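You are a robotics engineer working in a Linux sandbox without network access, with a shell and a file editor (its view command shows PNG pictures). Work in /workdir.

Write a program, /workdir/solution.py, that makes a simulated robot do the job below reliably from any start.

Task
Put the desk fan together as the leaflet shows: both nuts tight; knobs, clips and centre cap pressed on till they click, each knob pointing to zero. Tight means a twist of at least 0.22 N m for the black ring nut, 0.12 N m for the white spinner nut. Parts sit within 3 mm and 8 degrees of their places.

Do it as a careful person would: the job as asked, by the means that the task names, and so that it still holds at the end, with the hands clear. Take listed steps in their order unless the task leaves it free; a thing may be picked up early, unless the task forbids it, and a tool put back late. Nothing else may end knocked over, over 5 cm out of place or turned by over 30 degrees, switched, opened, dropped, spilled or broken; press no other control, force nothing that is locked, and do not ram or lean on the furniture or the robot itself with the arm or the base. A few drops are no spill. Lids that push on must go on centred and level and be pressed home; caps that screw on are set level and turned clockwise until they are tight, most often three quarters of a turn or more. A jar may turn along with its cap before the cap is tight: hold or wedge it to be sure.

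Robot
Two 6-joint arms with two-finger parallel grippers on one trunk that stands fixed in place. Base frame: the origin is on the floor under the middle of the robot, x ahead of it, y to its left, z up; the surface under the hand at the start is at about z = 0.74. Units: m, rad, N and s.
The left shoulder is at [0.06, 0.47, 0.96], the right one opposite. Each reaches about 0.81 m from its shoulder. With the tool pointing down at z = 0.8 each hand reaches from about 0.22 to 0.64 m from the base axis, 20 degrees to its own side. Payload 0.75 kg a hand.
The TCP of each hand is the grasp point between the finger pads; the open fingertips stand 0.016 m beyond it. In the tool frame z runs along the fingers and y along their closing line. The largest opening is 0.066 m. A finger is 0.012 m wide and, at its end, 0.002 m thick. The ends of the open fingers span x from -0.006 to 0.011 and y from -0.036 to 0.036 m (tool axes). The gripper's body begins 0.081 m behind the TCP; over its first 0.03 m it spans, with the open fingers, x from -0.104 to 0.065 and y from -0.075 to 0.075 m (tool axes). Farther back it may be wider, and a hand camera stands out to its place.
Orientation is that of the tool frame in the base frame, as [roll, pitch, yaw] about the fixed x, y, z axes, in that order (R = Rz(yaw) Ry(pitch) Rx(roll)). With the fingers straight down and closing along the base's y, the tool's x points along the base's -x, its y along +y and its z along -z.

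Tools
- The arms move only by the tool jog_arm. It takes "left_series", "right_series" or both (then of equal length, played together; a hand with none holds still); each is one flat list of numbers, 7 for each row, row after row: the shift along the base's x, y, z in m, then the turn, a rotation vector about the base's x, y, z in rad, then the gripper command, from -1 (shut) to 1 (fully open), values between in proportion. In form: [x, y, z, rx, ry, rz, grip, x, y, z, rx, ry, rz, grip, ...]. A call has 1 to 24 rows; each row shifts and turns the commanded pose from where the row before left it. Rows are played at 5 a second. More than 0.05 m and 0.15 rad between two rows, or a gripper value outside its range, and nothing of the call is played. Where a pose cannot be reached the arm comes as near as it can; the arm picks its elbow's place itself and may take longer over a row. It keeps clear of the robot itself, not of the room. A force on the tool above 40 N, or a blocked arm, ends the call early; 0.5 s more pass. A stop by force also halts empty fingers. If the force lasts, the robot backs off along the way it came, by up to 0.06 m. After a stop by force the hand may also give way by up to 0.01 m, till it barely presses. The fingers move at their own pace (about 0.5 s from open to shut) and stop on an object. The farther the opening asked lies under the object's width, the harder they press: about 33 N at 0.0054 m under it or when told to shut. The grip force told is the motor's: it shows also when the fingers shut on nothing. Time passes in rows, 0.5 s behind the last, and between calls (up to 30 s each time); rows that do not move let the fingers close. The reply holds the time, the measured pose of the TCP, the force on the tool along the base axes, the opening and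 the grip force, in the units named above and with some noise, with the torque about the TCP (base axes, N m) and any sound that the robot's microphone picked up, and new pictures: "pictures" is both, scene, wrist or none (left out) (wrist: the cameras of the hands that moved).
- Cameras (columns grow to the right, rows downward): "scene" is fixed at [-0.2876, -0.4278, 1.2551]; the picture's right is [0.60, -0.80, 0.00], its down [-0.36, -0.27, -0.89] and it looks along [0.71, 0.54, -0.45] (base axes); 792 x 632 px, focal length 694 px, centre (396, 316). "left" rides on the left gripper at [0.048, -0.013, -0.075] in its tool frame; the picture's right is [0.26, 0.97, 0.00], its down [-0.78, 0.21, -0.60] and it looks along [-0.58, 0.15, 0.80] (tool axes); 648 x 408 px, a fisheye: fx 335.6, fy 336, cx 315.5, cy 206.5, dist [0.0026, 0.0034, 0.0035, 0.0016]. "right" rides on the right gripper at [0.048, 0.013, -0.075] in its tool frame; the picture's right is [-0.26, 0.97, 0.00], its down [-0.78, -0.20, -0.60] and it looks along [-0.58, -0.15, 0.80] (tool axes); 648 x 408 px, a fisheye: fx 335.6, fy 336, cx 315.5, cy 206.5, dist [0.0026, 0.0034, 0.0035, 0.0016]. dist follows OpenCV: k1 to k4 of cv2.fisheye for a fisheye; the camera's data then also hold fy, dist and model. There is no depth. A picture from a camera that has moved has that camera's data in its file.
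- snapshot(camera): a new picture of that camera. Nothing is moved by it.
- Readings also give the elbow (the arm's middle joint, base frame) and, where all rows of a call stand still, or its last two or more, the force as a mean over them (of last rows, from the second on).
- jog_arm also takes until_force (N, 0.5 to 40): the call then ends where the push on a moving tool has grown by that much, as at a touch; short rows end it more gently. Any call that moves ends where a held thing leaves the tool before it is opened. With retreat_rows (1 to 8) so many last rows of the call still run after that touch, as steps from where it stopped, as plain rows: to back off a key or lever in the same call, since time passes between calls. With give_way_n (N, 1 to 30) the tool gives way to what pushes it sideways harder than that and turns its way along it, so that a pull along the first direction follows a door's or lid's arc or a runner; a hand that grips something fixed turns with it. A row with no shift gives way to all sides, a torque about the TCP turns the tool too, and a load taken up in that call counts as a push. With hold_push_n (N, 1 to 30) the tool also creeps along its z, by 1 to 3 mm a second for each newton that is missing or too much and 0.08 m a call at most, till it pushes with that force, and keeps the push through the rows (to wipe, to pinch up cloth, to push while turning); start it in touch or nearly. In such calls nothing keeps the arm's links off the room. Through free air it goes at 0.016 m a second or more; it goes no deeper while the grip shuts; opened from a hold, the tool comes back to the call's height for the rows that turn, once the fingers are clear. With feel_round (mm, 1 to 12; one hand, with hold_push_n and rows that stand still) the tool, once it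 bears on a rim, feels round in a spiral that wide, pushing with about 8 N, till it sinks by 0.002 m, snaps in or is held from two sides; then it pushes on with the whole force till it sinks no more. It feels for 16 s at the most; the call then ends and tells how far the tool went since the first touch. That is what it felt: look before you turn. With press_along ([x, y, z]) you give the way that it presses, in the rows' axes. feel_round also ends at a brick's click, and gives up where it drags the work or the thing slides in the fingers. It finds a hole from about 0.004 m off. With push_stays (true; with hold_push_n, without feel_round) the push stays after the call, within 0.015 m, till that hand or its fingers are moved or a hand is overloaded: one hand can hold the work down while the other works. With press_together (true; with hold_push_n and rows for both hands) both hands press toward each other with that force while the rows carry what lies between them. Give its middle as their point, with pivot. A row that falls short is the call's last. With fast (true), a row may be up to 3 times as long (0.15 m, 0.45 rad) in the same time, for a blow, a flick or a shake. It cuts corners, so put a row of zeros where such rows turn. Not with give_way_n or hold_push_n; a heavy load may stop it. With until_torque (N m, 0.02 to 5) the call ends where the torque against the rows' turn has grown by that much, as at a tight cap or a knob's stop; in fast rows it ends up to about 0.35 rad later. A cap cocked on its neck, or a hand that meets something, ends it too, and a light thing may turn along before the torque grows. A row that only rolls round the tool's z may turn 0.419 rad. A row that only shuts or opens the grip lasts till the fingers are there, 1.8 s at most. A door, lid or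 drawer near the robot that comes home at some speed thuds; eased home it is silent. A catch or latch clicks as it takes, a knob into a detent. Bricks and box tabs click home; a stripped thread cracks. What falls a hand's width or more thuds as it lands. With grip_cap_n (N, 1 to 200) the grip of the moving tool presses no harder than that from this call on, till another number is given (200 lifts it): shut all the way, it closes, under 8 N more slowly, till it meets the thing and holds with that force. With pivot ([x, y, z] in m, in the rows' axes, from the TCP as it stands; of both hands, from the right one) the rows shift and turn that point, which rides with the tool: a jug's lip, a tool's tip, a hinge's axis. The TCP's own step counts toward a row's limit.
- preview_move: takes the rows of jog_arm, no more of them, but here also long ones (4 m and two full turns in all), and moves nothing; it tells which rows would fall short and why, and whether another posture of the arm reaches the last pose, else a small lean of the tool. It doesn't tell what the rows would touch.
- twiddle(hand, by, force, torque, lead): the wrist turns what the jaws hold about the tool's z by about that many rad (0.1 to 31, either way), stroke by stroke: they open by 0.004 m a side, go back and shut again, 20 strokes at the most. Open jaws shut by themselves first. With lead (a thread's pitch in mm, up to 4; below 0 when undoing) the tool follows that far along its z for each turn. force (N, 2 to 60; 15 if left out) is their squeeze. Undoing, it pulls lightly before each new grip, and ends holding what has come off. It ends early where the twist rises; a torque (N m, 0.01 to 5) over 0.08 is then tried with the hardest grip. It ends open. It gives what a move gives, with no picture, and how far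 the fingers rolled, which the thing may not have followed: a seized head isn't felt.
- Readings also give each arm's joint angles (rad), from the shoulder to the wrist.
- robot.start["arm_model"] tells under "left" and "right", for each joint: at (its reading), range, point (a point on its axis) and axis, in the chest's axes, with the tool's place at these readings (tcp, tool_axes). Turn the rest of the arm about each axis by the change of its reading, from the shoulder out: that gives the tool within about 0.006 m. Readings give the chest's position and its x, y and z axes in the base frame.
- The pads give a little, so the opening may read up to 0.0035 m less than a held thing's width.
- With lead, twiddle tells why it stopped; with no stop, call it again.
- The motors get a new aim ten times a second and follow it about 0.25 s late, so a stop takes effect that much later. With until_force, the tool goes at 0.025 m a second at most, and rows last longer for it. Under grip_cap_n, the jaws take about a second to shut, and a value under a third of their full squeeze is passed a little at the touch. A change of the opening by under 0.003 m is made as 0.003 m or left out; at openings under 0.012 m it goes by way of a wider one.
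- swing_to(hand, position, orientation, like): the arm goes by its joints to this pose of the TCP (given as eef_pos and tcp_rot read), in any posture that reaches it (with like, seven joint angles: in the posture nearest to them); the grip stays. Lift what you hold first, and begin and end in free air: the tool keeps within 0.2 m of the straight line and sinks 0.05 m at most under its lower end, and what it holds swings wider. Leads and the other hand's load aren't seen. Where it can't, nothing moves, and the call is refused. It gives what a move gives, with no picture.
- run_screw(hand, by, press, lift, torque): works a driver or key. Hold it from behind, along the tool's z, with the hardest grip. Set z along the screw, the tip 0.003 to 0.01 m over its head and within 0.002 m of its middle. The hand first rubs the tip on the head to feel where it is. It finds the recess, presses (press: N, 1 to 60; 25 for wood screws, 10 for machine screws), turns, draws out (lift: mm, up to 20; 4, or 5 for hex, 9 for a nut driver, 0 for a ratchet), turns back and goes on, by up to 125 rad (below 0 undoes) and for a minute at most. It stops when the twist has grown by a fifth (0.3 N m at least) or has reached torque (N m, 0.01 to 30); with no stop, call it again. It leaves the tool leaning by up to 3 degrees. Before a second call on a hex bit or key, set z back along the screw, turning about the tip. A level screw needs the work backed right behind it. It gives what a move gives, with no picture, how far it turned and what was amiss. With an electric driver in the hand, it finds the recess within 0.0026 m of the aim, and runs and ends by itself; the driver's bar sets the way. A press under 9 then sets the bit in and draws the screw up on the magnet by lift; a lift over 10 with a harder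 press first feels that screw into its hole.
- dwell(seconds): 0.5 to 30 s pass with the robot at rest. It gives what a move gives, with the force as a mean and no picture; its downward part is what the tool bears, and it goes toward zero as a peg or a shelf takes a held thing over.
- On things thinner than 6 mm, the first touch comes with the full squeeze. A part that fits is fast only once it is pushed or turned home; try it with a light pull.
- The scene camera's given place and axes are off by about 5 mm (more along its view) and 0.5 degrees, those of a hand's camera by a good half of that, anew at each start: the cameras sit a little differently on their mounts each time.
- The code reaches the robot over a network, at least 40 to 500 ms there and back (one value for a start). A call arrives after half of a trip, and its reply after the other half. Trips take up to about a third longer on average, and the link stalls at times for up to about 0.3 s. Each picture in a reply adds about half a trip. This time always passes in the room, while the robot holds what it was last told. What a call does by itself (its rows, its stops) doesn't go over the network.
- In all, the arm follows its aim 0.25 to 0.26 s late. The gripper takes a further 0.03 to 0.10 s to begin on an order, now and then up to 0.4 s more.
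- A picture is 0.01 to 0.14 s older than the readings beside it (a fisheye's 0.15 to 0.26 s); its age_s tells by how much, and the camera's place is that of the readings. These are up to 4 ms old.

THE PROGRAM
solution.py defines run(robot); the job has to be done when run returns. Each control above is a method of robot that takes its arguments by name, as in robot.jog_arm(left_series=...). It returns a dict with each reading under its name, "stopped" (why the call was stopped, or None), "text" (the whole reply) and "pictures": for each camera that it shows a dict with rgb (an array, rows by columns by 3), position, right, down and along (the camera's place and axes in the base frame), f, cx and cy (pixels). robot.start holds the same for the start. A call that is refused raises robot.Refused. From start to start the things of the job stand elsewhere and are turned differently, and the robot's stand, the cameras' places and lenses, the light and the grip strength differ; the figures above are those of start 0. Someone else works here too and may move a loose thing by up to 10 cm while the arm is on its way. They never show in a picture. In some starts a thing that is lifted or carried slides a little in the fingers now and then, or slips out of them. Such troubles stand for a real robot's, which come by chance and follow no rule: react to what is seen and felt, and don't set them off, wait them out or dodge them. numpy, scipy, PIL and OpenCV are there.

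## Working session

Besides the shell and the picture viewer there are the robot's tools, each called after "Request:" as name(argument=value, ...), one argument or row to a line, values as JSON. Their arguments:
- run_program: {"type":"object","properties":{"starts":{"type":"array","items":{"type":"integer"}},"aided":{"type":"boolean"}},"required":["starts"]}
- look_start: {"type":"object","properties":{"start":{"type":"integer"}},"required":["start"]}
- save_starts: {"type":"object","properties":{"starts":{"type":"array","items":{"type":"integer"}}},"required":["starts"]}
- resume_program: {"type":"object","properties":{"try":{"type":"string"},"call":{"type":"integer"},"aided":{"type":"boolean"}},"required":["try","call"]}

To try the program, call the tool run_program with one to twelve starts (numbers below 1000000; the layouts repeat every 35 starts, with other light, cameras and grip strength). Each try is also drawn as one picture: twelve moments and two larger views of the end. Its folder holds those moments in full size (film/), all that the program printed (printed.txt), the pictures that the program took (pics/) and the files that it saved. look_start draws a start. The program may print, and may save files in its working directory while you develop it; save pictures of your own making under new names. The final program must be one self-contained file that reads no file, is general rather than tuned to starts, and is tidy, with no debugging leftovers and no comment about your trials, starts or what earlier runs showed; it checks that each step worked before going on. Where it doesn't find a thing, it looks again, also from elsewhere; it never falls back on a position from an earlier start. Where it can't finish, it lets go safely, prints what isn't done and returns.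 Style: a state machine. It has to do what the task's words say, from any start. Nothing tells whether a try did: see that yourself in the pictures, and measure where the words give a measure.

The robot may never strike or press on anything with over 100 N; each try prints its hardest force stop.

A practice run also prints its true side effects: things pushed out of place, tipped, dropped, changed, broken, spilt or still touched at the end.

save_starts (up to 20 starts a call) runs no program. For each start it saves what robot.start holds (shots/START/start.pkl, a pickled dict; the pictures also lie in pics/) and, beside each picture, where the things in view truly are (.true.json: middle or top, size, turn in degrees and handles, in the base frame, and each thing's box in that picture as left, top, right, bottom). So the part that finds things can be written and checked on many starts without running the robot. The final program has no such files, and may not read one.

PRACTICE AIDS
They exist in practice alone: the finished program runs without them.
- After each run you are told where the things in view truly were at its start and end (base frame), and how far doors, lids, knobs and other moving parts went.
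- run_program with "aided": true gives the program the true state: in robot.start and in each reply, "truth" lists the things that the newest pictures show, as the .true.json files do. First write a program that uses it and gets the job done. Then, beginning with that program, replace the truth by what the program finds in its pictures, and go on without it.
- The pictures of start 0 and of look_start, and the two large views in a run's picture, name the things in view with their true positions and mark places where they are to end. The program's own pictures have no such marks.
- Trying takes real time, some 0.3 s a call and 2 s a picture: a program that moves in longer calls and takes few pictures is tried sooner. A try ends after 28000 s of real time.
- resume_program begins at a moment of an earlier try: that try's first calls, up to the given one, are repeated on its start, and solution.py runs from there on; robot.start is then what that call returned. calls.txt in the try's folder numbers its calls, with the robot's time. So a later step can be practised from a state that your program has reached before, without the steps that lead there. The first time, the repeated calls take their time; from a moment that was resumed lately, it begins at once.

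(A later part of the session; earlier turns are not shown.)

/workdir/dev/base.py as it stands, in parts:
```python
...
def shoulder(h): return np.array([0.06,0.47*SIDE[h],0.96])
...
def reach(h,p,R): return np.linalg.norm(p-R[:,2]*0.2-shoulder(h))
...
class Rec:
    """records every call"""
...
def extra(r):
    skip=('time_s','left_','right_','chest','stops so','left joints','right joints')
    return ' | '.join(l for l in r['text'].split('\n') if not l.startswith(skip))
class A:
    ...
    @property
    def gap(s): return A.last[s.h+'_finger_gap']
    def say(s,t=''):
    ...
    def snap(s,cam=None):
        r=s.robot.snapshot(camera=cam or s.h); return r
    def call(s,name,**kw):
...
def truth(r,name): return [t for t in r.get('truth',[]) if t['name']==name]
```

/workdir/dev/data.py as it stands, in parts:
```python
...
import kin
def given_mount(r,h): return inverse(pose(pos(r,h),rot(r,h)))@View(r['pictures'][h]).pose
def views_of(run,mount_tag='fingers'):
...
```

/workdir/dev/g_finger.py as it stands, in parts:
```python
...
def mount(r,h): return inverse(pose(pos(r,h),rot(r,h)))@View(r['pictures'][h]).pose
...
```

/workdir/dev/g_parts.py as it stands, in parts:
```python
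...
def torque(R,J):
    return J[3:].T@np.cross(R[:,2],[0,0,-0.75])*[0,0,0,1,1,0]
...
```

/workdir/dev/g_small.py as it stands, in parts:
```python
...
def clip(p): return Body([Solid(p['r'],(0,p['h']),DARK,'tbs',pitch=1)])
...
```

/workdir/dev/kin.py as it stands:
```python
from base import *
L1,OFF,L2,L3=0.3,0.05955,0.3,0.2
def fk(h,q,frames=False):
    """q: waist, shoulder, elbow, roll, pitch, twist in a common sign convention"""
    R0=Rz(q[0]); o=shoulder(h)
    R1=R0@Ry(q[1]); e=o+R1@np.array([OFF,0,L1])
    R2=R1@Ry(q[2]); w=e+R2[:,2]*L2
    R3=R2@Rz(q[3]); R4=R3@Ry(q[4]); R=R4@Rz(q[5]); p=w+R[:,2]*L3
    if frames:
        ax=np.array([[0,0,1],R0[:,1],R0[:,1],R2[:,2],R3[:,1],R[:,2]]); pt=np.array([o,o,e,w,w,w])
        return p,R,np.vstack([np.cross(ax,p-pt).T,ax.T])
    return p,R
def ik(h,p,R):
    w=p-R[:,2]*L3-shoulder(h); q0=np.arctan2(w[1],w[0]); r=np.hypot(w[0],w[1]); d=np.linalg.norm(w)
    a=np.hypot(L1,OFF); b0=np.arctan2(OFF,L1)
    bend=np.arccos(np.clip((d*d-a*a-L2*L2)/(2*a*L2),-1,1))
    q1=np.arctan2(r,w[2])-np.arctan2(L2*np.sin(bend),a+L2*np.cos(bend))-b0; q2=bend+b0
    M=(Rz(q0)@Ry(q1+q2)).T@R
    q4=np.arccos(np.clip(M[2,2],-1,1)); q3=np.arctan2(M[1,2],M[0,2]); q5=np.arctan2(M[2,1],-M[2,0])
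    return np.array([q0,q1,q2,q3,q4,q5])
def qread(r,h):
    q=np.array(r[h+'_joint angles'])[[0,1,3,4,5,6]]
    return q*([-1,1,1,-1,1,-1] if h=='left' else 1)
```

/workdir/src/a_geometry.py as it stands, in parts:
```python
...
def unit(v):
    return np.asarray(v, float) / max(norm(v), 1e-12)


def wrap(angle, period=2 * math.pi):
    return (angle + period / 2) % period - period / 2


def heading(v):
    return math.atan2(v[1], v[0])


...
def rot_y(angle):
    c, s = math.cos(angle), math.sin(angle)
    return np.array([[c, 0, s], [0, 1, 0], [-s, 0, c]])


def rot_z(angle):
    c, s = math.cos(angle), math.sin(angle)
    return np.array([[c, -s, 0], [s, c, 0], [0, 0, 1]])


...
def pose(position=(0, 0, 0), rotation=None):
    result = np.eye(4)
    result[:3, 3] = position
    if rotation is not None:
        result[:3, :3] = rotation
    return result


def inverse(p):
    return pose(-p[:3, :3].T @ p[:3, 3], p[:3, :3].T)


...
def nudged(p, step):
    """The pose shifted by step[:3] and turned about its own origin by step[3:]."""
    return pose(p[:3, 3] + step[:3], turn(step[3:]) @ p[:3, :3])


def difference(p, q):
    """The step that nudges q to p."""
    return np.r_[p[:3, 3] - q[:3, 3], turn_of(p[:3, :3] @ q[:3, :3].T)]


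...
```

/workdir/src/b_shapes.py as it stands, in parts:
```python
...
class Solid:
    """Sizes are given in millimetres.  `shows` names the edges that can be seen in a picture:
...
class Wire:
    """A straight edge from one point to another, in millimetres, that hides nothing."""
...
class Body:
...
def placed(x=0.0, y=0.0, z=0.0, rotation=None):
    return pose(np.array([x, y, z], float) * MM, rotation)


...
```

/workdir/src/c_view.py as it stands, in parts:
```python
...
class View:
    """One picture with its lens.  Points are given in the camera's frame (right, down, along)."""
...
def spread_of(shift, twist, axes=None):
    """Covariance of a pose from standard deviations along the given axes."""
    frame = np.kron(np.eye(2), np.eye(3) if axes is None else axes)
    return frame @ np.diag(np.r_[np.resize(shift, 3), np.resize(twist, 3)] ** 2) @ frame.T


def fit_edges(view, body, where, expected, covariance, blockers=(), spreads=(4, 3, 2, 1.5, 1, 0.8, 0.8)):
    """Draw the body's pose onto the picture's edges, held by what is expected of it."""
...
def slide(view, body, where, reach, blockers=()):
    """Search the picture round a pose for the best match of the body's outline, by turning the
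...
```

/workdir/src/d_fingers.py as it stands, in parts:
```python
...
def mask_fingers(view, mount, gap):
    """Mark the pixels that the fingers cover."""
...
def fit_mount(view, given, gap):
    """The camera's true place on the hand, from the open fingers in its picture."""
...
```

View /workdir/view/a.png

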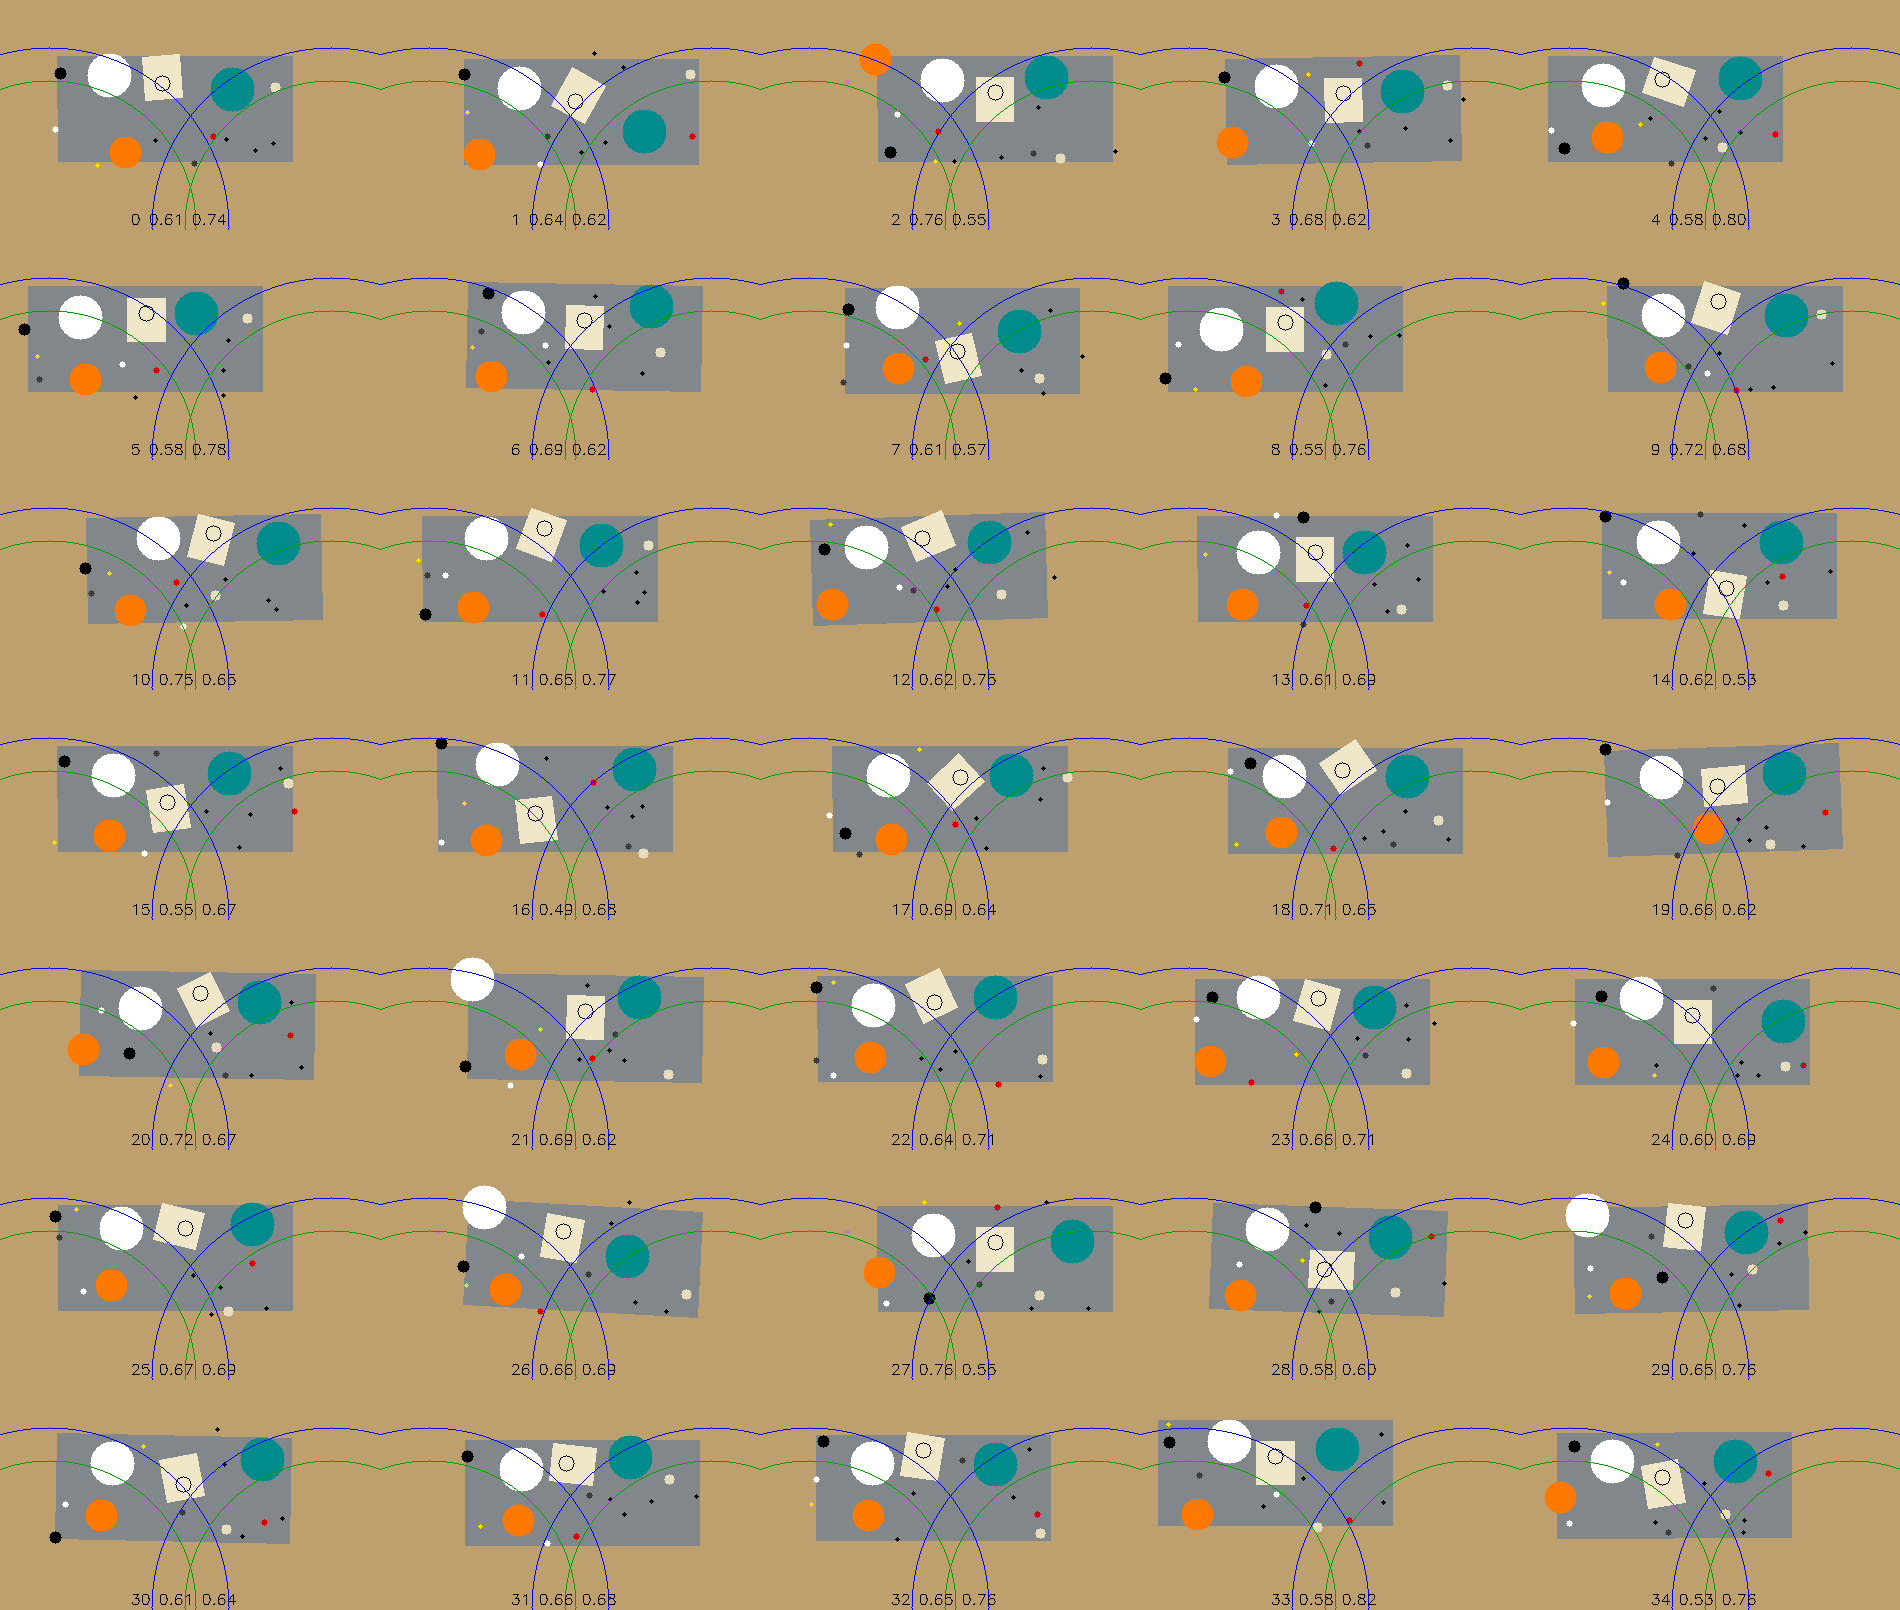

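```bash
cd /workdir && cat > src/e_parts.py <<'E'
from d_fingers import *  # BUILD-DROP

# ----------------------------------------------------------------------------------------------
# The parts of the fan.  Each has its origin in the middle of its underside and z along its axis;
# the stand's origin is under the motor's axis, with the knobs toward -y.
# ----------------------------------------------------------------------------------------------

TAB_RADIUS = 84.3
TAB_ANGLES = (45, 135, 225, 315)
KNOB_X, KNOB_Y = 32.0, -66.0


def stand_body():
    solids = [Solid((62.1, 72.1, 22.5), (0, 20.8), shows="tc", at=placed(0, -22), pitch=4),
              Solid((62, 72, 22.4), (1, 18), ANY, "b", placed(0, -22), pitch=8),
              Solid(26.9, (45.9, 87.8)),
              Solid((12.6, 12.6, 0.3), (87.8, 93.1), ANY, "tc"),
              Solid(9.9, (93.1, 106.4), ANY, "tc"),
              Solid(2.8, (106.4, 144), ANY, "ts")]
    for side in (-1, 1):
        solids += [Solid(2.85, (22, 30.5), ANY, "s", placed(side * KNOB_X, KNOB_Y), pitch=1.5),
                   Solid((3.2, 9.9, 0.5), (22, 71.3), ANY, "tcs", placed(side * 31.3, 0), pitch=4),
                   Solid(7.55, (34.6, 39.1), TEAL, "tbs", placed(0, 0, 62.5, rot_y(side * 90 * DEG)))]
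        for vent in (rot_z(angle * DEG) for angle in range(0, 360, 20)):
            solids.append(Wire(vent @ (27, side * 1.2, 54), vent @ (27, side * 1.2, 72), vent @ (0, side, 0), DARK, 4))
    return Body(solids)


def white_guard_body():
    solids = [Solid(76.6, (26, 36.3), shows="tcbsh", hole=71.9, pitch=4),
              Solid(27.2, (0, 5.2), shows="tch", hole=(13.2, 13.2, 0.2))]
    for tab in map(round_about, TAB_ANGLES):
        solids += [Solid((9.4, 7, 2), (32, 36.5), shows="t", at=tab @ placed(82.3)),
                   Solid(2.4, (36.5, 48.9), ANY, "ts", tab @ placed(TAB_RADIUS))]
    return Body(solids)


def teal_guard_body():
    solids = [Solid(76.5, (0, 6), TEAL, "bs", hole=72.5, pitch=4),
              Solid(21.7, (30, 33.2), TEAL, "t"),
              Solid(9.8, (33.2, 43.5), ANY, "tc")]
    for tab in map(round_about, TAB_ANGLES):
        solids += [Solid((9.4, 6.9, 2), (0, 4.7), TEAL, "tb", tab @ placed(82.3)),
                   Solid(3.8, (0, 4.7), ANY, "hc", tab @ placed(TAB_RADIUS), hole=2.8, solid=False)]
    return Body(solids)


def propeller_body():
    blade = np.array([(16.1, -13.6, 3.5), (25.9, -25.4, 2.8), (35.8, -33.4, 2.8), (44.2, -33.5, 3.8),
                      (52.9, -28.6, 5.2), (62.0, -11.5, 8.3), (62.8, 6.1, 10.9), (56.7, 22.2, 13.5),
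                      (49.1, 30.4, 14.9), (41.0, 32.5, 16.0), (30.9, 28.3, 16.6), (17.2, 13.9, 15.8)])
    solids = [Solid(15.1, (0, 20), ANY, "tch", hole=3.0, pitch=1.5)]
    for angle in (0, 120, 240):
        corners = blade @ rot_z(angle * DEG).T
        solids += [Wire(a, b, np.cross(b - a, UP), WARM, 4) for a, b in zip(corners, corners[1:])]
    return Body(solids)


def knob_body(look):
    return Body([Solid(13.1, (0, 13.7), look, "tbs", pitch=1.5),
                 Solid((1.2, 5.1, 0.1), (15.9, 16), LIGHT, "t", placed(0, 5.9), pitch=0.8, solid=False)])


def lid_body(radius, height, *marks):
    return Body([Solid(radius, (0, height), LIGHT, "t", pitch=1.5),
                 Solid(radius, (0, height - 1), ANY, "bs", pitch=1.5), *marks])


BODIES = {
    "stand": stand_body(),
    "speed knob": knob_body(DARK),
    "timer knob": knob_body(WARM),
    "white guard": white_guard_body(),
    "ring nut": Body([Solid(20.1, (0, 9.8), DARK, "tbsh", hole=11.1, pitch=1.5)]),
    "spacer": Body([Solid(8.05, (0, 8.3), WARM, "tcbsh", hole=3.0, pitch=1)]),
    "propeller": propeller_body(),
    "spinner nut": lid_body(12.1, 13.5),
    "teal guard": teal_guard_body(),
    "clip": Body([Solid(6.35, (0, 11.4), DARK, "tbs", pitch=1)]),
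    "cap": lid_body(19.1, 12.7, Solid(13.95, (13.9, 14), DARK, "t", pitch=2, solid=False),
                    Solid(12.15, (13.9, 14), LIGHT, "t", pitch=2, solid=False)),
}
E
cat > src/f_arm.py <<'E'
from e_parts import *  # BUILD-DROP

# ----------------------------------------------------------------------------------------------
# One arm: its linkage, what its readings miss, and moves that allow for the joints' friction.
# Joints: waist, shoulder, elbow, forearm roll, wrist pitch, wrist twist.
# ----------------------------------------------------------------------------------------------

UPPER_ARM, ELBOW_STEP, FOREARM, HAND_LENGTH = 0.3, 0.05955, 0.3, 0.2
ELBOW_REACH, ELBOW_LEAD = math.hypot(UPPER_ARM, ELBOW_STEP), math.atan2(ELBOW_STEP, UPPER_ARM)
JOINT_RANGE = np.array([(-2.6, -1.2, ELBOW_LEAD + 0.24, -2.0, 0.3, -2.95), (2.6, 1.15, 2.75, 2.0, 2.1, 2.95)])
DOWN = np.diag([-1.0, 1.0, -1.0])
FULL_GAP = 0.066
WRIST_DROOP = 0.007
# How far a joint's command stands from the joint after a move toward lesser and greater angles.
FRICTION_LAG = np.array([(-2.5, -31, -15, -3, -3, -2.5), (2.5, -4.5, -1, 3, 3, 2.5)]) * 1e-3


class Setback(Exception):
    """A step did not go as planned."""


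def turns_about(axis, angles):
    first, second = (axis + 1) % 3, (axis + 2) % 3
    result = np.zeros(np.shape(angles) + (3, 3))
    result[..., axis, axis] = 1
    result[..., first, first] = result[..., second, second] = np.cos(angles)
    result[..., second, first], result[..., first, second] = np.sin(angles), -np.sin(angles)
    return result


def linkage(shoulder, joints):
    """The tool's poses and the elbow's places for joint angles."""
    q = np.moveaxis(np.asarray(joints, float), -1, 0)
    upper = turns_about(2, q[0]) @ turns_about(1, q[1])
    lower = upper @ turns_about(1, q[2])
    elbow = shoulder + upper @ np.array([ELBOW_STEP, 0, UPPER_ARM])
    tool = np.zeros(q[0].shape + (4, 4))
    tool[..., :3, :3] = lower @ turns_about(2, q[3]) @ turns_about(1, q[4]) @ turns_about(2, q[5])
    tool[..., :3, 3] = elbow + lower[..., 2] * FOREARM + tool[..., :3, 2] * HAND_LENGTH
    tool[..., 3, 3] = 1
    return tool, elbow


def joint_angles(shoulder, tool):
    """The joint angles for the tool's poses; the elbow comes out straight beyond the reach."""
    x, y, z = np.moveaxis(tool[..., :3, 3] - tool[..., :3, 2] * HAND_LENGTH - shoulder, -1, 0)
    square = x ** 2 + y ** 2 + z ** 2
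    bend = np.arccos(np.clip((square - ELBOW_REACH ** 2 - FOREARM ** 2) / (2 * ELBOW_REACH * FOREARM), -1, 1))
    waist = np.arctan2(y, x)
    slope = np.arctan2(np.hypot(x, y), z) - np.arctan2(FOREARM * np.sin(bend), ELBOW_REACH + FOREARM * np.cos(bend))
    wrist = np.swapaxes(turns_about(2, waist) @ turns_about(1, slope + bend), -1, -2) @ tool[..., :3, :3]
    return np.stack([waist, slope - ELBOW_LEAD, bend + ELBOW_LEAD, np.arctan2(wrist[..., 1, 2], wrist[..., 0, 2]),
                     np.arccos(np.clip(wrist[..., 2, 2], -1, 1)), np.arctan2(wrist[..., 2, 1], -wrist[..., 2, 0])], -1)


def wrist_droop(joints):
    """How far the hand's weight turns the wrist beyond its readings."""
    slope, roll, pitch = joints[..., 1] + joints[..., 2], joints[..., 3], joints[..., 4]
    droop = np.zeros(np.shape(joints))
    droop[..., 3] = -np.sin(slope) * np.sin(pitch) * np.sin(roll)
    droop[..., 4] = np.sin(slope) * np.cos(pitch) * np.cos(roll) + np.cos(slope) * np.sin(pitch)
    return droop * WRIST_DROOP


def hand_turn(yaw, lean):
    """Fingers down, the camera looking toward the yaw, and the tips swung that way by the lean."""
    return turns_about(2, yaw) @ turns_about(1, -np.asarray(lean)) @ DOWN


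def straight(first, last, count):
    step = difference(last, first)
    return np.array([nudged(first, step * (k + 1) / count) for k in range(count)])


class Link:
    """The robot, with its latest readings."""

    def __init__(self, robot):
        self.robot, self.latest = robot, robot.start

    def call(self, control, **arguments):
        try:
            reply = getattr(self.robot, control)(**arguments)
        except self.robot.Refused as refusal:
            raise Setback(f"{control} was refused: {refusal}")
        if "left_eef_pos" in reply:
            self.latest = reply
        return reply


class Arm:
    def __init__(self, link, name):
        self.link, self.name = link, name
        self.side = 1 if name == "left" else -1
        start = link.robot.start
        self.shoulder = np.array(start["arm_model"][name]["point"][1]) + np.round(start["chest position"], 3)
        self.errors = np.r_[np.zeros(8), 4 * MM]
        self.mount = inverse(self.read_pose()) @ View(start["pictures"][name]).pose
        self.lag = FRICTION_LAG.copy()
        self.aim = self.joints + self.lag[1]
        self.opening = FULL_GAP

    def reading(self, name):
        return np.array(self.link.latest[f"{self.name}_{name}"], float)

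    def read_pose(self):
        return pose(self.reading("eef_pos"), Rotation.from_euler("xyz", self.reading("tcp_rot")).as_matrix())

    @property
    def joints(self):
        return joint_angles(self.shoulder, self.read_pose())

    @property
    def gap(self):
        return float(self.reading("finger_gap"))

    @property
    def tool(self):
        return self.tool_at(self.joints)

    def tool_at(self, joints, errors=None):
        """Where the tool truly is at these readings."""
        errors = self.errors if errors is None else errors
        return linkage(self.shoulder + errors[6:], joints + errors[:6] + wrist_droop(joints))[0]

    def joints_for(self, tool):
        joints = joint_angles(self.shoulder + self.errors[6:], tool)
        joints = joints - self.errors[:6] - wrist_droop(joints)
        joints[..., 5] = wrap(joints[..., 5])
        return joints

    def slack(self, joints):
        """How far the joints are from their nearest limit."""
        return np.minimum(joints - JOINT_RANGE[0], JOINT_RANGE[1] - joints).min(-1)

    def rows_to(self, aims, pace):
        """Rows that take the command through these joint angles, at most `pace` metres each."""
        rows, here = [], self.aim
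        grip = float(np.clip(2 * self.opening / FULL_GAP - 1, -1, 1))
        for aim in aims:
            for count in range(1, 200):
                tools = linkage(self.shoulder, np.linspace(here, aim, count + 1))[0]
                steps = np.array([difference(b, a) for a, b in zip(tools, tools[1:])])
                if norm(steps[:, :3], axis=1).max() <= pace and norm(steps[:, 3:], axis=1).max() <= 0.145:
                    break
            rows += [[*map(float, step), grip] for step in steps]
            here = aim
        return rows

    def play(self, aims, pace=0.04, rest=0, look=False, **options):
        """Send the command through joint angles, then rest for so many rows."""
        rows = self.rows_to(list(aims) + [aims[-1]] * rest, pace)
        batches = np.array_split(rows, math.ceil(len(rows) / 24))
        for number, batch in enumerate(batches, 1):
            pictures = {"pictures": "wrist"} if look and number == len(batches) else {}
            reply = self.link.call("jog_arm", **{f"{self.name}_series": batch.ravel().tolist()}, **pictures, **options)
            if reply["stopped"]:
                self.aim = self.joints
                return reply
        self.aim = np.array(aims[-1])
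        return reply

    def lead(self, path):
        """Commands that bring the joints along a path although friction holds each one back."""
        aims, here, ahead = [], self.joints, self.aim - self.joints
        for joints in path:
            moving = np.abs(joints - here) > 1.2e-3
            ahead = np.where(moving, np.where(joints > here, self.lag[1], self.lag[0]), ahead)
            if not aims:
                aims.append(here + ahead)
            here = np.where(moving, joints, here)
            aims.append(here + ahead)
        return aims

    def follow(self, path, **options):
        """Go along a path of joint angles, and learn from where the joints come to rest."""
        before = np.array([self.joints, *path][-2])
        reply = self.play(self.lead(path), **options)
        if not reply["stopped"] and options.get("rest"):
            for joint in np.flatnonzero(np.abs(path[-1] - before) > 4e-3):
                way = int(path[-1][joint] > before[joint])
                surprise = self.aim[joint] - self.joints[joint] - self.lag[way, joint]
                self.lag[way, joint] += 0.25 * surprise
        return reply

    def line(self, first, last):
        """Joint angles along a straight move of the tool."""
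        step = difference(last, first)
        count = math.ceil(max(norm(step[:3]) / 0.03, norm(step[3:]) / 0.13, 1))
        return list(self.joints_for(straight(first, last, count)))

    def move(self, target, **options):
        return self.follow(self.line(self.tool, target), **options)

    def grip(self, opening, rest=2, **options):
        self.opening = opening
        return self.play([self.aim], rest=rest, **options)

    def view(self, reply):
        view = View(reply["pictures"][self.name])
        view.joints, view.tool = self.joints, self.tool
        view.pose = view.tool @ self.mount
        mask_fingers(view, self.mount, self.gap)
        return view

    def look(self):
        return self.view(self.link.call("snapshot", camera=self.name))
E
cat > dev/xp.py <<'E'
"""experiment harness (aided)"""
import sys; sys.path.insert(0,'/workdir/dev'); sys.path.insert(0,'/workdir/src')
from base import Rec, extra, truth, load
from f_arm import *
from scipy.optimize import least_squares
import pickle, os
np.set_printoptions(precision=2,suppress=True,linewidth=200)
NAMES={'stand':('desk fan stand',(0,-22,72)),'white guard':('small white guard',(0,0,24.5)),'teal guard':('small teal guard',(0,0,22)),'propeller':('small orange propeller',(5.5,1.5,10)),
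 'spacer':('hub spacer',(0,0,4.2)),'speed knob':('black speed knob',(0,0,8)),'timer knob':('red timer knob',(0,0,8)),'ring nut':('black ring nut',(0,0,5)),'spinner nut':('white spinner nut',(0,0,7.3)),'clip':('rim clip',(0,0,6.3)),'cap':('centre cap',(0,0,7))}
U=np.array([1e3]*3+[57.3]*3)
class X:
    def __init__(s,robot):
        s.robot=Rec(robot); s.link=Link(s.robot); s.arms={h:Arm(s.link,h) for h in('left','right')}; s.T={}; s.note(robot.start)
        call=s.link.call
        def c(control,**kw):
            r=call(control,**kw); s.note(r); return r
        s.link.call=c
    def note(s,r):
        for k,(n,c) in NAMES.items():
            t=truth(r,n)
            if t: s.T[k]=t
    def tp(s,k,i=0):
        t=s.T[k][i]; R=rot_z(t['yaw']*DEG); return pose(np.array(t['centre'])-R@np.array(NAMES[k][1])*MM,R)
    def say(s,a,t='',*keys):
        r=s.link.latest; T=a.tool
        print(f"[{s.robot.n}] {t} t={r['time_s']} p={T[:3,3]*1e3} F={r[a.name+'_contact_force']} M={r[a.name+'_torque']} gap={a.gap*1e3:.1f} gf={r[a.name+'_gripper_force']} {extra(r)}")
        for k in keys: print('     ',k,[(t['centre'],t['yaw'],t['tilt']) for t in s.T[k]])
    def tt(s,a,*keys):
        s.link.call('snapshot',camera=a.name); print('     ',*[(k,[(t['centre'],t['yaw'],t['tilt']) for t in s.T[k]]) for k in keys])
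    def travel(s,a,target,z=0.985,**kw):
        def raised(T):
            T=T.copy(); T[2,3]=max(T[2,3],z)
            for i in range(60):
                if a.joints_for(T)[2]>JOINT_RANGE[0,2]+0.05: break
                T[:2,3]-=unit(T[:2,3]-a.shoulder[:2])*0.003
            return T
        here=a.tool; A_,B=raised(here),raised(target)
        assert a.slack(a.joints_for(target))>-0.05,a.joints_for(target)
        r=a.follow(a.line(here,A_)+[a.joints_for(B)]+a.line(B,target),**{'rest':2,**kw})
        if r['stopped']: s.say(a,'STOP in travel')
        return r
    def park(s,a): s.travel(a,pose([0.28,0.42*a.side,1.02],DOWN),rest=0)
    def settle(s,a,target,tol=0.0008,n=4,quiet=True):
        for i in range(n):
            e=difference(target,a.tool)
            if norm(e[:2])<tol and abs(e[2])<2*tol and norm(e[3:])<0.012: break
            a.move(target,rest=1)
        if not quiet: print('   settle',i,difference(target,a.tool)*U)
    def fit(s,v,k,W,sd=(.003,.003,.001,.003,.003,.05),reach=0,blockers=(),spreads=(4,3,2,1.5,1,.8,.8)):
        w=inverse(v.pose)@W; b=BODIES[k] if isinstance(k,str) else k; w2=slide(v,b,w,reach,blockers)[1] if reach else w
        f=fit_edges(v,b,w2,w,spread_of(sd[:3],sd[3:],v.pose[:3,:3].T),blockers,spreads); f.world=v.pose@f.where; return f
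    def view_pose(s,a,target,dist,yaw,lean,look=(-0.35,0.14,0.92)):
        R=hand_turn(yaw,lean); l=unit(np.array(look)*[1,a.side,1]); return pose(np.array(target)-R@(l*dist+a.mount[:3,3]),R)
    def calibrate(s):
        S=s.tp('stand'); S[2,3]=0.748
        for a in s.arms.values(): s.park(a)
        for a in s.arms.values():
            r=s.travel(a,pose([0.42,0.2*a.side,0.97],DOWN),look=True)
            a.mount,sup=fit_mount(View(r['pictures'][a.name]),a.mount,a.gap); O=[]
            az=heading(S[:3,3]-a.shoulder)
            for dist,dy,lean in((.27,0,.2),(.27,-.9,.1),(.27,.9,.1),(.33,0,.55),(.27,-.5,.45),(.27,.5,.45),(.26,1.5,0),(.26,-1.5,0),(.33,0,.1)):
                T=s.view_pose(a,S[:3,3]+[0,0,.06],dist,az+dy,lean)
                if a.slack(a.joints_for(T))<0 or T[2,3]<0.93: continue
                v=a.view(s.travel(a,T,z=0.95,look=True)); w=slide(v,BODIES['stand'],inverse(v.pose)@S,45)[1]
                f=fit_edges(v,BODIES['stand'],w,w,spread_of(0.012,0.06),spreads=(6,4,4,3,2,1.5,1,.8))
                if f.support>0.55: O.append((v.joints,f))
            def res(x): return np.concatenate([x[:6]/.04,(x[6:]-[0,0,.004])/.002]+[np.linalg.cholesky(np.linalg.inv(f.covariance+spread_of(0.0003,0.002))).T@difference(inverse(a.tool_at(q,x)@a.mount)@S,f.where) for q,f in O])
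            o=least_squares(res,np.zeros(9),x_scale=.01); a.errors=o.x; print(a.name,'mount',round(sup,2),len(O),'errors',o.x[:6]/DEG,o.x[6:]*1e3,round(o.cost))
            s.park(a)
    def save(s,name): pickle.dump((s.T,{h:{k:v for k,v in a.__dict__.items() if k!='link'} for h,a in s.arms.items()},getattr(s,'keep',None)),open(f'/workdir/view/{name}.pkl','wb')); print('saved',name,'at call',s.robot.n)
    def load(s,name):
        s.T,d,s.keep=pickle.load(open(f'/workdir/view/{name}.pkl','rb'))
        for h,a in s.arms.items(): a.__dict__.update(d[h])
def start_no(): return int(os.getcwd().split('start')[-1])
E
cat > solution.py <<'E'
import sys; sys.path.insert(0,'/workdir/dev')
from xp import *
def run(robot):
    x=X(robot); x.calibrate(); x.save(f'cal{start_no()}')
    S=x.tp('stand'); S[2,3]=0.748
    a=min(x.arms.values(),key=lambda a:norm(S[:2,3]-a.shoulder[:2])); az=heading(S[:3,3]-a.shoulder)
    goal=np.array([0.365,0.02,0.748])
    for lean in np.arange(0,50,5)*DEG:
        G=pose(S[:3,3]+[0,0,0.078],hand_turn(az,lean))@pose([0,0,-0.008])
        H=pose([0,0,0.09])@G
        if a.slack(a.joints_for(H))>0.05: break
    print('lean',lean/DEG)
    x.travel(a,H); x.settle(a,H,quiet=False)
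    for dz in(0.06,0.03,0):
        a.move(pose([0,0,dz])@G,rest=1,pace=0.015); print(difference(pose([0,0,dz])@G,a.tool)*U)
    x.say(a,'at grip'); a.grip(0,rest=3); x.say(a,'shut'); x.tt(a,'stand')
    T=a.tool
    a.move(pose([0,0,0.004])@T,rest=2); x.say(a,'lifted'); x.tt(a,'stand')
    d=goal-S[:3,3]; n=int(norm(d)/0.02)
    for k in range(1,n+1):
        r=a.move(pose(d*k/n+[0,0,0.004])@T,rest=1,pace=0.005); x.say(a,'drag'); print('     err',difference(pose(d*k/n+[0,0,0.004])@T,a.tool)*U); x.tt(a,'stand')
        if r['stopped']: break
    a.grip(FULL_GAP,rest=3); x.say(a,'open'); x.tt(a,'stand')
    a.move(pose([0,0,0.1])@a.tool); x.park(a)
E
python3 - <<'E'
import sys; sys.path.insert(0,'dev')
from xp import *
import kin
from g_parts import torque
q=np.array([0.3,0.4,1.2,0.7,0.9,0.5]); p,R,J=kin.fk('left',q,True); print(np.abs(linkage(kin.shoulder('left'),q)[0]-pose(p,R)).max(), joint_angles(kin.shoulder('left'),pose(p,R)), torque(R,J)*0.55*DEG*1e3, wrist_droop(q)*1e3)
E
```

```text
2.7755575615628914e-16 [0.3 0.4 1.2 0.7 0.9 0.5] [ 0.     0.     0.    -3.632  3.257  0.   ] [ 0.     0.     0.    -3.531  3.167  0.   ]
```

Request:
run_program(
  starts=[24,18],
  aided=true,
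)

```text
start 24: the program ran to its end; ended at 100 s after 44 calls; force stops 0; side effects: none; picture: runs/009_start24/film.png
truly, at the start (base frame, m): desk fan stand middle [0.477, 0.057, 0.82], turned -90.0 degrees; small white guard middle [0.554, 0.227, 0.772], turned 176.0 degrees; hub spacer middle [0.297, 0.185, 0.752], turned -97.0 degrees; small orange propeller middle [0.341, 0.354, 0.758], turned 61.0 degrees; small teal guard middle [0.478, -0.245, 0.77], turned -6.0 degrees; black speed knob middle [0.59, -0.01, 0.756], turned -152.0 degrees; red timer knob middle [0.332, -0.313, 0.756], turned -63.0 degrees; black ring nut middle [0.563, 0.362, 0.753], turned -2.0 degrees; white spinner nut middle [0.472, 0.455, 0.752], turned 17.0 degrees; rim clip middle [0.298, -0.093, 0.754], turned 169.0 degrees; rim clip middle [0.333, 0.179, 0.754], turned -149.0 degrees; rim clip middle [0.342, -0.105, 0.754], turned -62.0 degrees; rim clip middle [0.298, -0.162, 0.754], turned -155.0 degrees; centre cap middle [0.329, -0.252, 0.755], turned 24.0 degrees; grey work board middle [0.444, 0.057, 0.744], turned -90.0 degrees
truly, at the end (base frame, m): desk fan stand middle [0.338, 0.018, 0.82], turned -90.0 degrees; small white guard middle [0.554, 0.227, 0.772], turned 176.0 degrees; small orange propeller middle [0.341, 0.354, 0.758], turned 61.0 degrees; small teal guard middle [0.478, -0.245, 0.77], turned -6.0 degrees; black speed knob middle [0.589, -0.011, 0.756], turned -152.0 degrees; red timer knob middle [0.331, -0.313, 0.756], turned -63.0 degrees; black ring nut middle [0.563, 0.362, 0.753], turned -2.0 degrees; white spinner nut middle [0.472, 0.455, 0.752], turned 16.0 degrees; rim clip middle [0.298, -0.094, 0.754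], turned 169.0 degrees; rim clip middle [0.333, 0.179, 0.754], turned -149.0 degrees; rim clip middle [0.342, -0.105, 0.754], turned -62.0 degrees; rim clip middle [0.298, -0.163, 0.754], turned -155.0 degrees; centre cap middle [0.329, -0.252, 0.755], turned 24.0 degrees; purple plug middle [0.543, 0.541, 0.746], turned 90.0 degrees; red plug middle [0.543, 0.583, 0.746], turned 90.0 degrees; white plug middle [0.543, 0.625, 0.746], turned 90.0 degrees
left mount 0.96 6 errors [-0.96  0.77 -1.01  1.96 -0.51  0.95] [-1.77  1.27  2.47] 9
right mount 0.96 4 errors [-0.48  0.7  -0.18  0.17  0.94 -2.92] [0.49 2.08 5.55] 8
saved cal24 at call 16
lean 10.0
   settle 3 [-1.55 -0.09 -4.58  0.51  0.07 -0.03]
[ 0.11 -1.38  1.69  0.05 -0.03 -0.02]
[ 0.19 -1.44  1.43  0.14  0.04 -0.08]
[ 0.41 -1.62 -0.52  0.07  0.1   0.21]
[24] at grip t=70.3 p=[497.57  59.57 834.39] F=[0.9, 0.3, 3.3] M=[0.2, 0.14, -0.02] gap=66.1 gf=0.0 
[25] shut t=72.2 p=[497.17  59.28 833.98] F=[-5.7, 4.8, 5.0] M=[-0.01, -0.08, -0.04] gap=53.6 gf=30.8 
      ('stand', [([0.477, 0.057, 0.82], -90.0, 0)])
[27] lifted t=74.1 p=[495.43  60.72 833.85] F=[12.2, -10.8, -10.1] M=[0.34, 0.28, 0.0] gap=53.6 gf=30.8 
      ('stand', [([0.476, 0.059, 0.82], -90.0, 0)])
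[29] drag t=76.9 p=[485.4   65.04 834.21] F=[16.7, -10.9, -7.8] M=[-0.07, 0.25, 0.12] gap=53.6 gf=31.7 
     err [-10.56 -11.92   3.77  -0.49  -0.3   -1.74]
      ('stand', [([0.466, 0.063, 0.82], -88.0, 0)])
[31] drag t=80.6 p=[456.13  54.   833.88] F=[11.2, -9.3, -8.9] M=[0.33, -0.25, 0.08] gap=53.6 gf=30.9 
     err [-3.63 -7.05  4.1  -0.55 -0.02 -0.43]
      ('stand', [([0.436, 0.051, 0.82], -89.0, 0)])
[33] drag t=83.6 p=[432.52  45.23 833.49] F=[11.1, -10.2, -11.3] M=[0.19, -0.07, -0.02] gap=53.6 gf=31.2 
     err [-2.36 -4.45  4.49 -0.55  0.06  0.08]
      ('stand', [([0.41, 0.041, 0.82], -90.0, 0)])
[35] drag t=86.6 p=[407.01  37.38 833.5 ] F=[11.2, -12.7, -10.4] M=[0.21, 0.05, 0.01] gap=53.6 gf=31.1 
     err [ 0.83 -2.76  4.48 -0.62 -0.02  0.47]
      ('stand', [([0.388, 0.035, 0.82], -90.0, 0)])
[37] drag t=89.2 p=[383.14  28.85 833.69] F=[9.6, -11.4, -12.0] M=[0.37, -0.19, 0.03] gap=53.6 gf=30.7 
     err [ 2.36 -0.41  4.29 -0.65 -0.06  0.79]
      ('stand', [([0.364, 0.026, 0.82], -90.0, 0)])
[39] drag t=91.8 p=[360.69  22.66 833.45] F=[10.5, -13.8, -12.8] M=[0.23, -0.07, 0.03] gap=53.6 gf=31.0 
     err [ 2.47 -0.38  4.53 -0.7  -0.31  0.66]
      ('stand', [([0.341, 0.02, 0.82], -90.0, 0)])
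[41] open t=93.8 p=[359.33  15.44 850.8 ] F=[5.9, -9.3, -1.7] M=[0.19, 0.07, 0.01] gap=65.7 gf=0.1 
      ('stand', [([0.338, 0.018, 0.82], -90.0, 0)])

start 18: the program ran to its end; ended at 107 s after 48 calls; force stops 0; side effects: none; picture: runs/009_start18/film.png
truly, at the start (base frame, m): desk fan stand middle [0.559, -0.06, 0.82], turned 34.0 degrees; small white guard middle [0.527, 0.152, 0.772], turned -90.0 degrees; hub spacer middle [0.301, 0.313, 0.752], turned -94.0 degrees; small orange propeller middle [0.343, 0.162, 0.758], turned -15.0 degrees; small teal guard middle [0.527, -0.258, 0.77], turned -90.0 degrees; black speed knob middle [0.303, -0.211, 0.756], turned 136.0 degrees; red timer knob middle [0.289, -0.012, 0.756], turned -32.0 degrees; black ring nut middle [0.573, 0.265, 0.753], turned 2.0 degrees; white spinner nut middle [0.544, 0.331, 0.755], turned 61.0 degrees; rim clip middle [0.322, -0.114, 0.754], turned -98.0 degrees; rim clip middle [0.413, -0.252, 0.754], turned 75.0 degrees; rim clip middle [0.346, -0.177, 0.754], turned 84.0 degrees; rim clip middle [0.317, -0.395, 0.754], turned -91.0 degrees; centre cap middle [0.383, -0.36, 0.755], turned 107.0 degrees; grey work board middle [0.447, -0.053, 0.744], turned -90.0 degrees
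truly, at the end (base frame, m): desk fan stand middle [0.376, 0.001, 0.82], turned 30.0 degrees; small white guard middle [0.527, 0.152, 0.772], turned -90.0 degrees; hub spacer middle [0.301, 0.313, 0.752], turned -94.0 degrees; small orange propeller middle [0.343, 0.162, 0.758], turned -15.0 degrees; small teal guard middle [0.527, -0.258, 0.77], turned -90.0 degrees; black speed knob middle [0.303, -0.211, 0.756], turned 136.0 degrees; red timer knob middle [0.289, -0.012, 0.756], turned -32.0 degrees; black ring nut middle [0.573, 0.265, 0.753], turned 2.0 degrees; white spinner nut middle [0.544, 0.331, 0.755], turned 61.0 degrees; rim clip middle [0.322, -0.114, 0.754], turned -98.0 degrees; rim clip middle [0.413, -0.252, 0.754], turned 75.0 degrees; rim clip middle [0.346, -0.177, 0.754], turned 84.0 degrees; rim clip middle [0.317, -0.395, 0.754], turned -91.0 degrees; centre cap middle [0.383, -0.36, 0.755], turned 107.0 degrees; purple plug middle [0.543, 0.441, 0.746], turned 90.0 degrees; red plug middle [0.543, 0.483, 0.746], turned 90.0 degrees
.02  0.07]
[-1.04  0.88 -0.17 -0.28 -0.01 -0.16]
[-0.69  0.77  0.05 -0.35  0.07 -0.12]
[-0.22  0.97 -0.4  -0.33 -0.07 -0.04]
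[22] at grip t=66.5 p=[544.38 -44.96 833.65] F=[1.2, 0.6, 3.0] M=[-0.09, 0.15, 0.0] gap=65.9 gf=0.1 
[23] shut t=68.3 p=[543.28 -44.67 830.72] F=[0.4, -0.8, 4.0] M=[0.39, 0.57, 0.29] gap=53.3 gf=28.9 
      ('stand', [([0.559, -0.06, 0.82], 33.0, 0)])
[25] lifted t=70.5 p=[542.85 -44.64 830.59] F=[9.0, 8.0, -8.1] M=[0.16, -0.12, 0.0] gap=53.3 gf=28.8 
      ('stand', [([0.559, -0.06, 0.82], 33.0, 0)])
[27] drag t=73.4 p=[532.9  -49.09 830.59] F=[16.4, 12.0, -7.7] M=[0.11, 0.23, -0.03] gap=53.3 gf=28.4 
     err [-9.81 11.29  4.13  0.29 -0.16  1.56]
      ('stand', [([0.548, -0.065, 0.82], 32.0, 0)])
[29] drag t=77.2 p=[512.16 -41.83 830.57] F=[12.4, 8.3, -10.4] M=[0.05, 0.04, 0.03] gap=53.3 gf=28.9 
     err [-9.27 10.89  4.15  0.47 -0.26  1.33]
      ('stand', [([0.524, -0.054, 0.82], 32.0, 0)])
[31] drag t=81.0 p=[489.34 -32.97 830.67] F=[13.9, 10.7, -8.8] M=[-0.23, 0.1, -0.1] gap=52.9 gf=28.4 
     err [-6.63  8.89  4.05  0.59 -0.17  0.74]
      ('stand', [([0.505, -0.048, 0.82], 31.0, 0)])
[33] drag t=84.6 p=[464.65 -21.45 830.58] F=[11.8, 10.0, -8.9] M=[-0.32, -0.02, 0.02] gap=52.9 gf=28.2 
     err [-2.13  4.23  4.15  0.42 -0.25 -0.05]
      ('stand', [([0.48, -0.037, 0.82], 31.0, 0)])
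[35] drag t=87.5 p=[442.07 -11.76 830.67] F=[10.0, 10.4, -11.5] M=[0.09, 0.01, 0.01] gap=52.9 gf=28.4 
     err [ 0.26  1.41  4.05  0.68 -0.56  0.16]
      ('stand', [([0.454, -0.025, 0.82], 31.0, 0)])
[37] drag t=90.4 p=[419.97  -4.04 830.84] F=[10.6, 11.1, -12.4] M=[-0.15, 0.02, -0.08] gap=52.9 gf=27.9 
     err [ 2.18  0.55  3.88  0.74 -0.56 -0.43]
      ('stand', [([0.435, -0.019, 0.82], 31.0, 0)])
[39] drag t=92.9 p=[398.88   3.34 830.82] F=[8.7, 12.3, -13.3] M=[-0.07, 0.13, -0.01] gap=52.9 gf=27.6 
     err [ 3.08  0.03  3.9   0.24 -0.12 -0.28]
      ('stand', [([0.41, -0.009, 0.82], 31.0, 0)])
[41] drag t=95.4 p=[377.54  12.54 830.82] F=[8.8, 12.3, -12.9] M=[0.03, -0.07, 0.16] gap=52.9 gf=28.1 
     err [ 4.23 -2.3   3.9   0.26 -0.12 -0.38]
      ('stand', [([0.391, -0.001, 0.82], 31.0, 0)])
[43] drag t=98.0 p=[360.95  15.83 831.03] F=[9.5, 15.3, -12.2] M=[-0.13, 0.09, -0.09] gap=52.9 gf=27.8 
     err [ 0.63  1.27  3.69  0.24 -0.08 -0.07]
      ('stand', [([0.376, 0.001, 0.82], 30.0, 0)])
[45] open t=100.3 p=[357.13  22.29 847.25] F=[1.0, 0.6, -4.4] M=[0.06, -0.07, 0.02] gap=65.9 gf=0.7 
      ('stand', [([0.376, 0.001, 0.82], 30.0, 0)])
```

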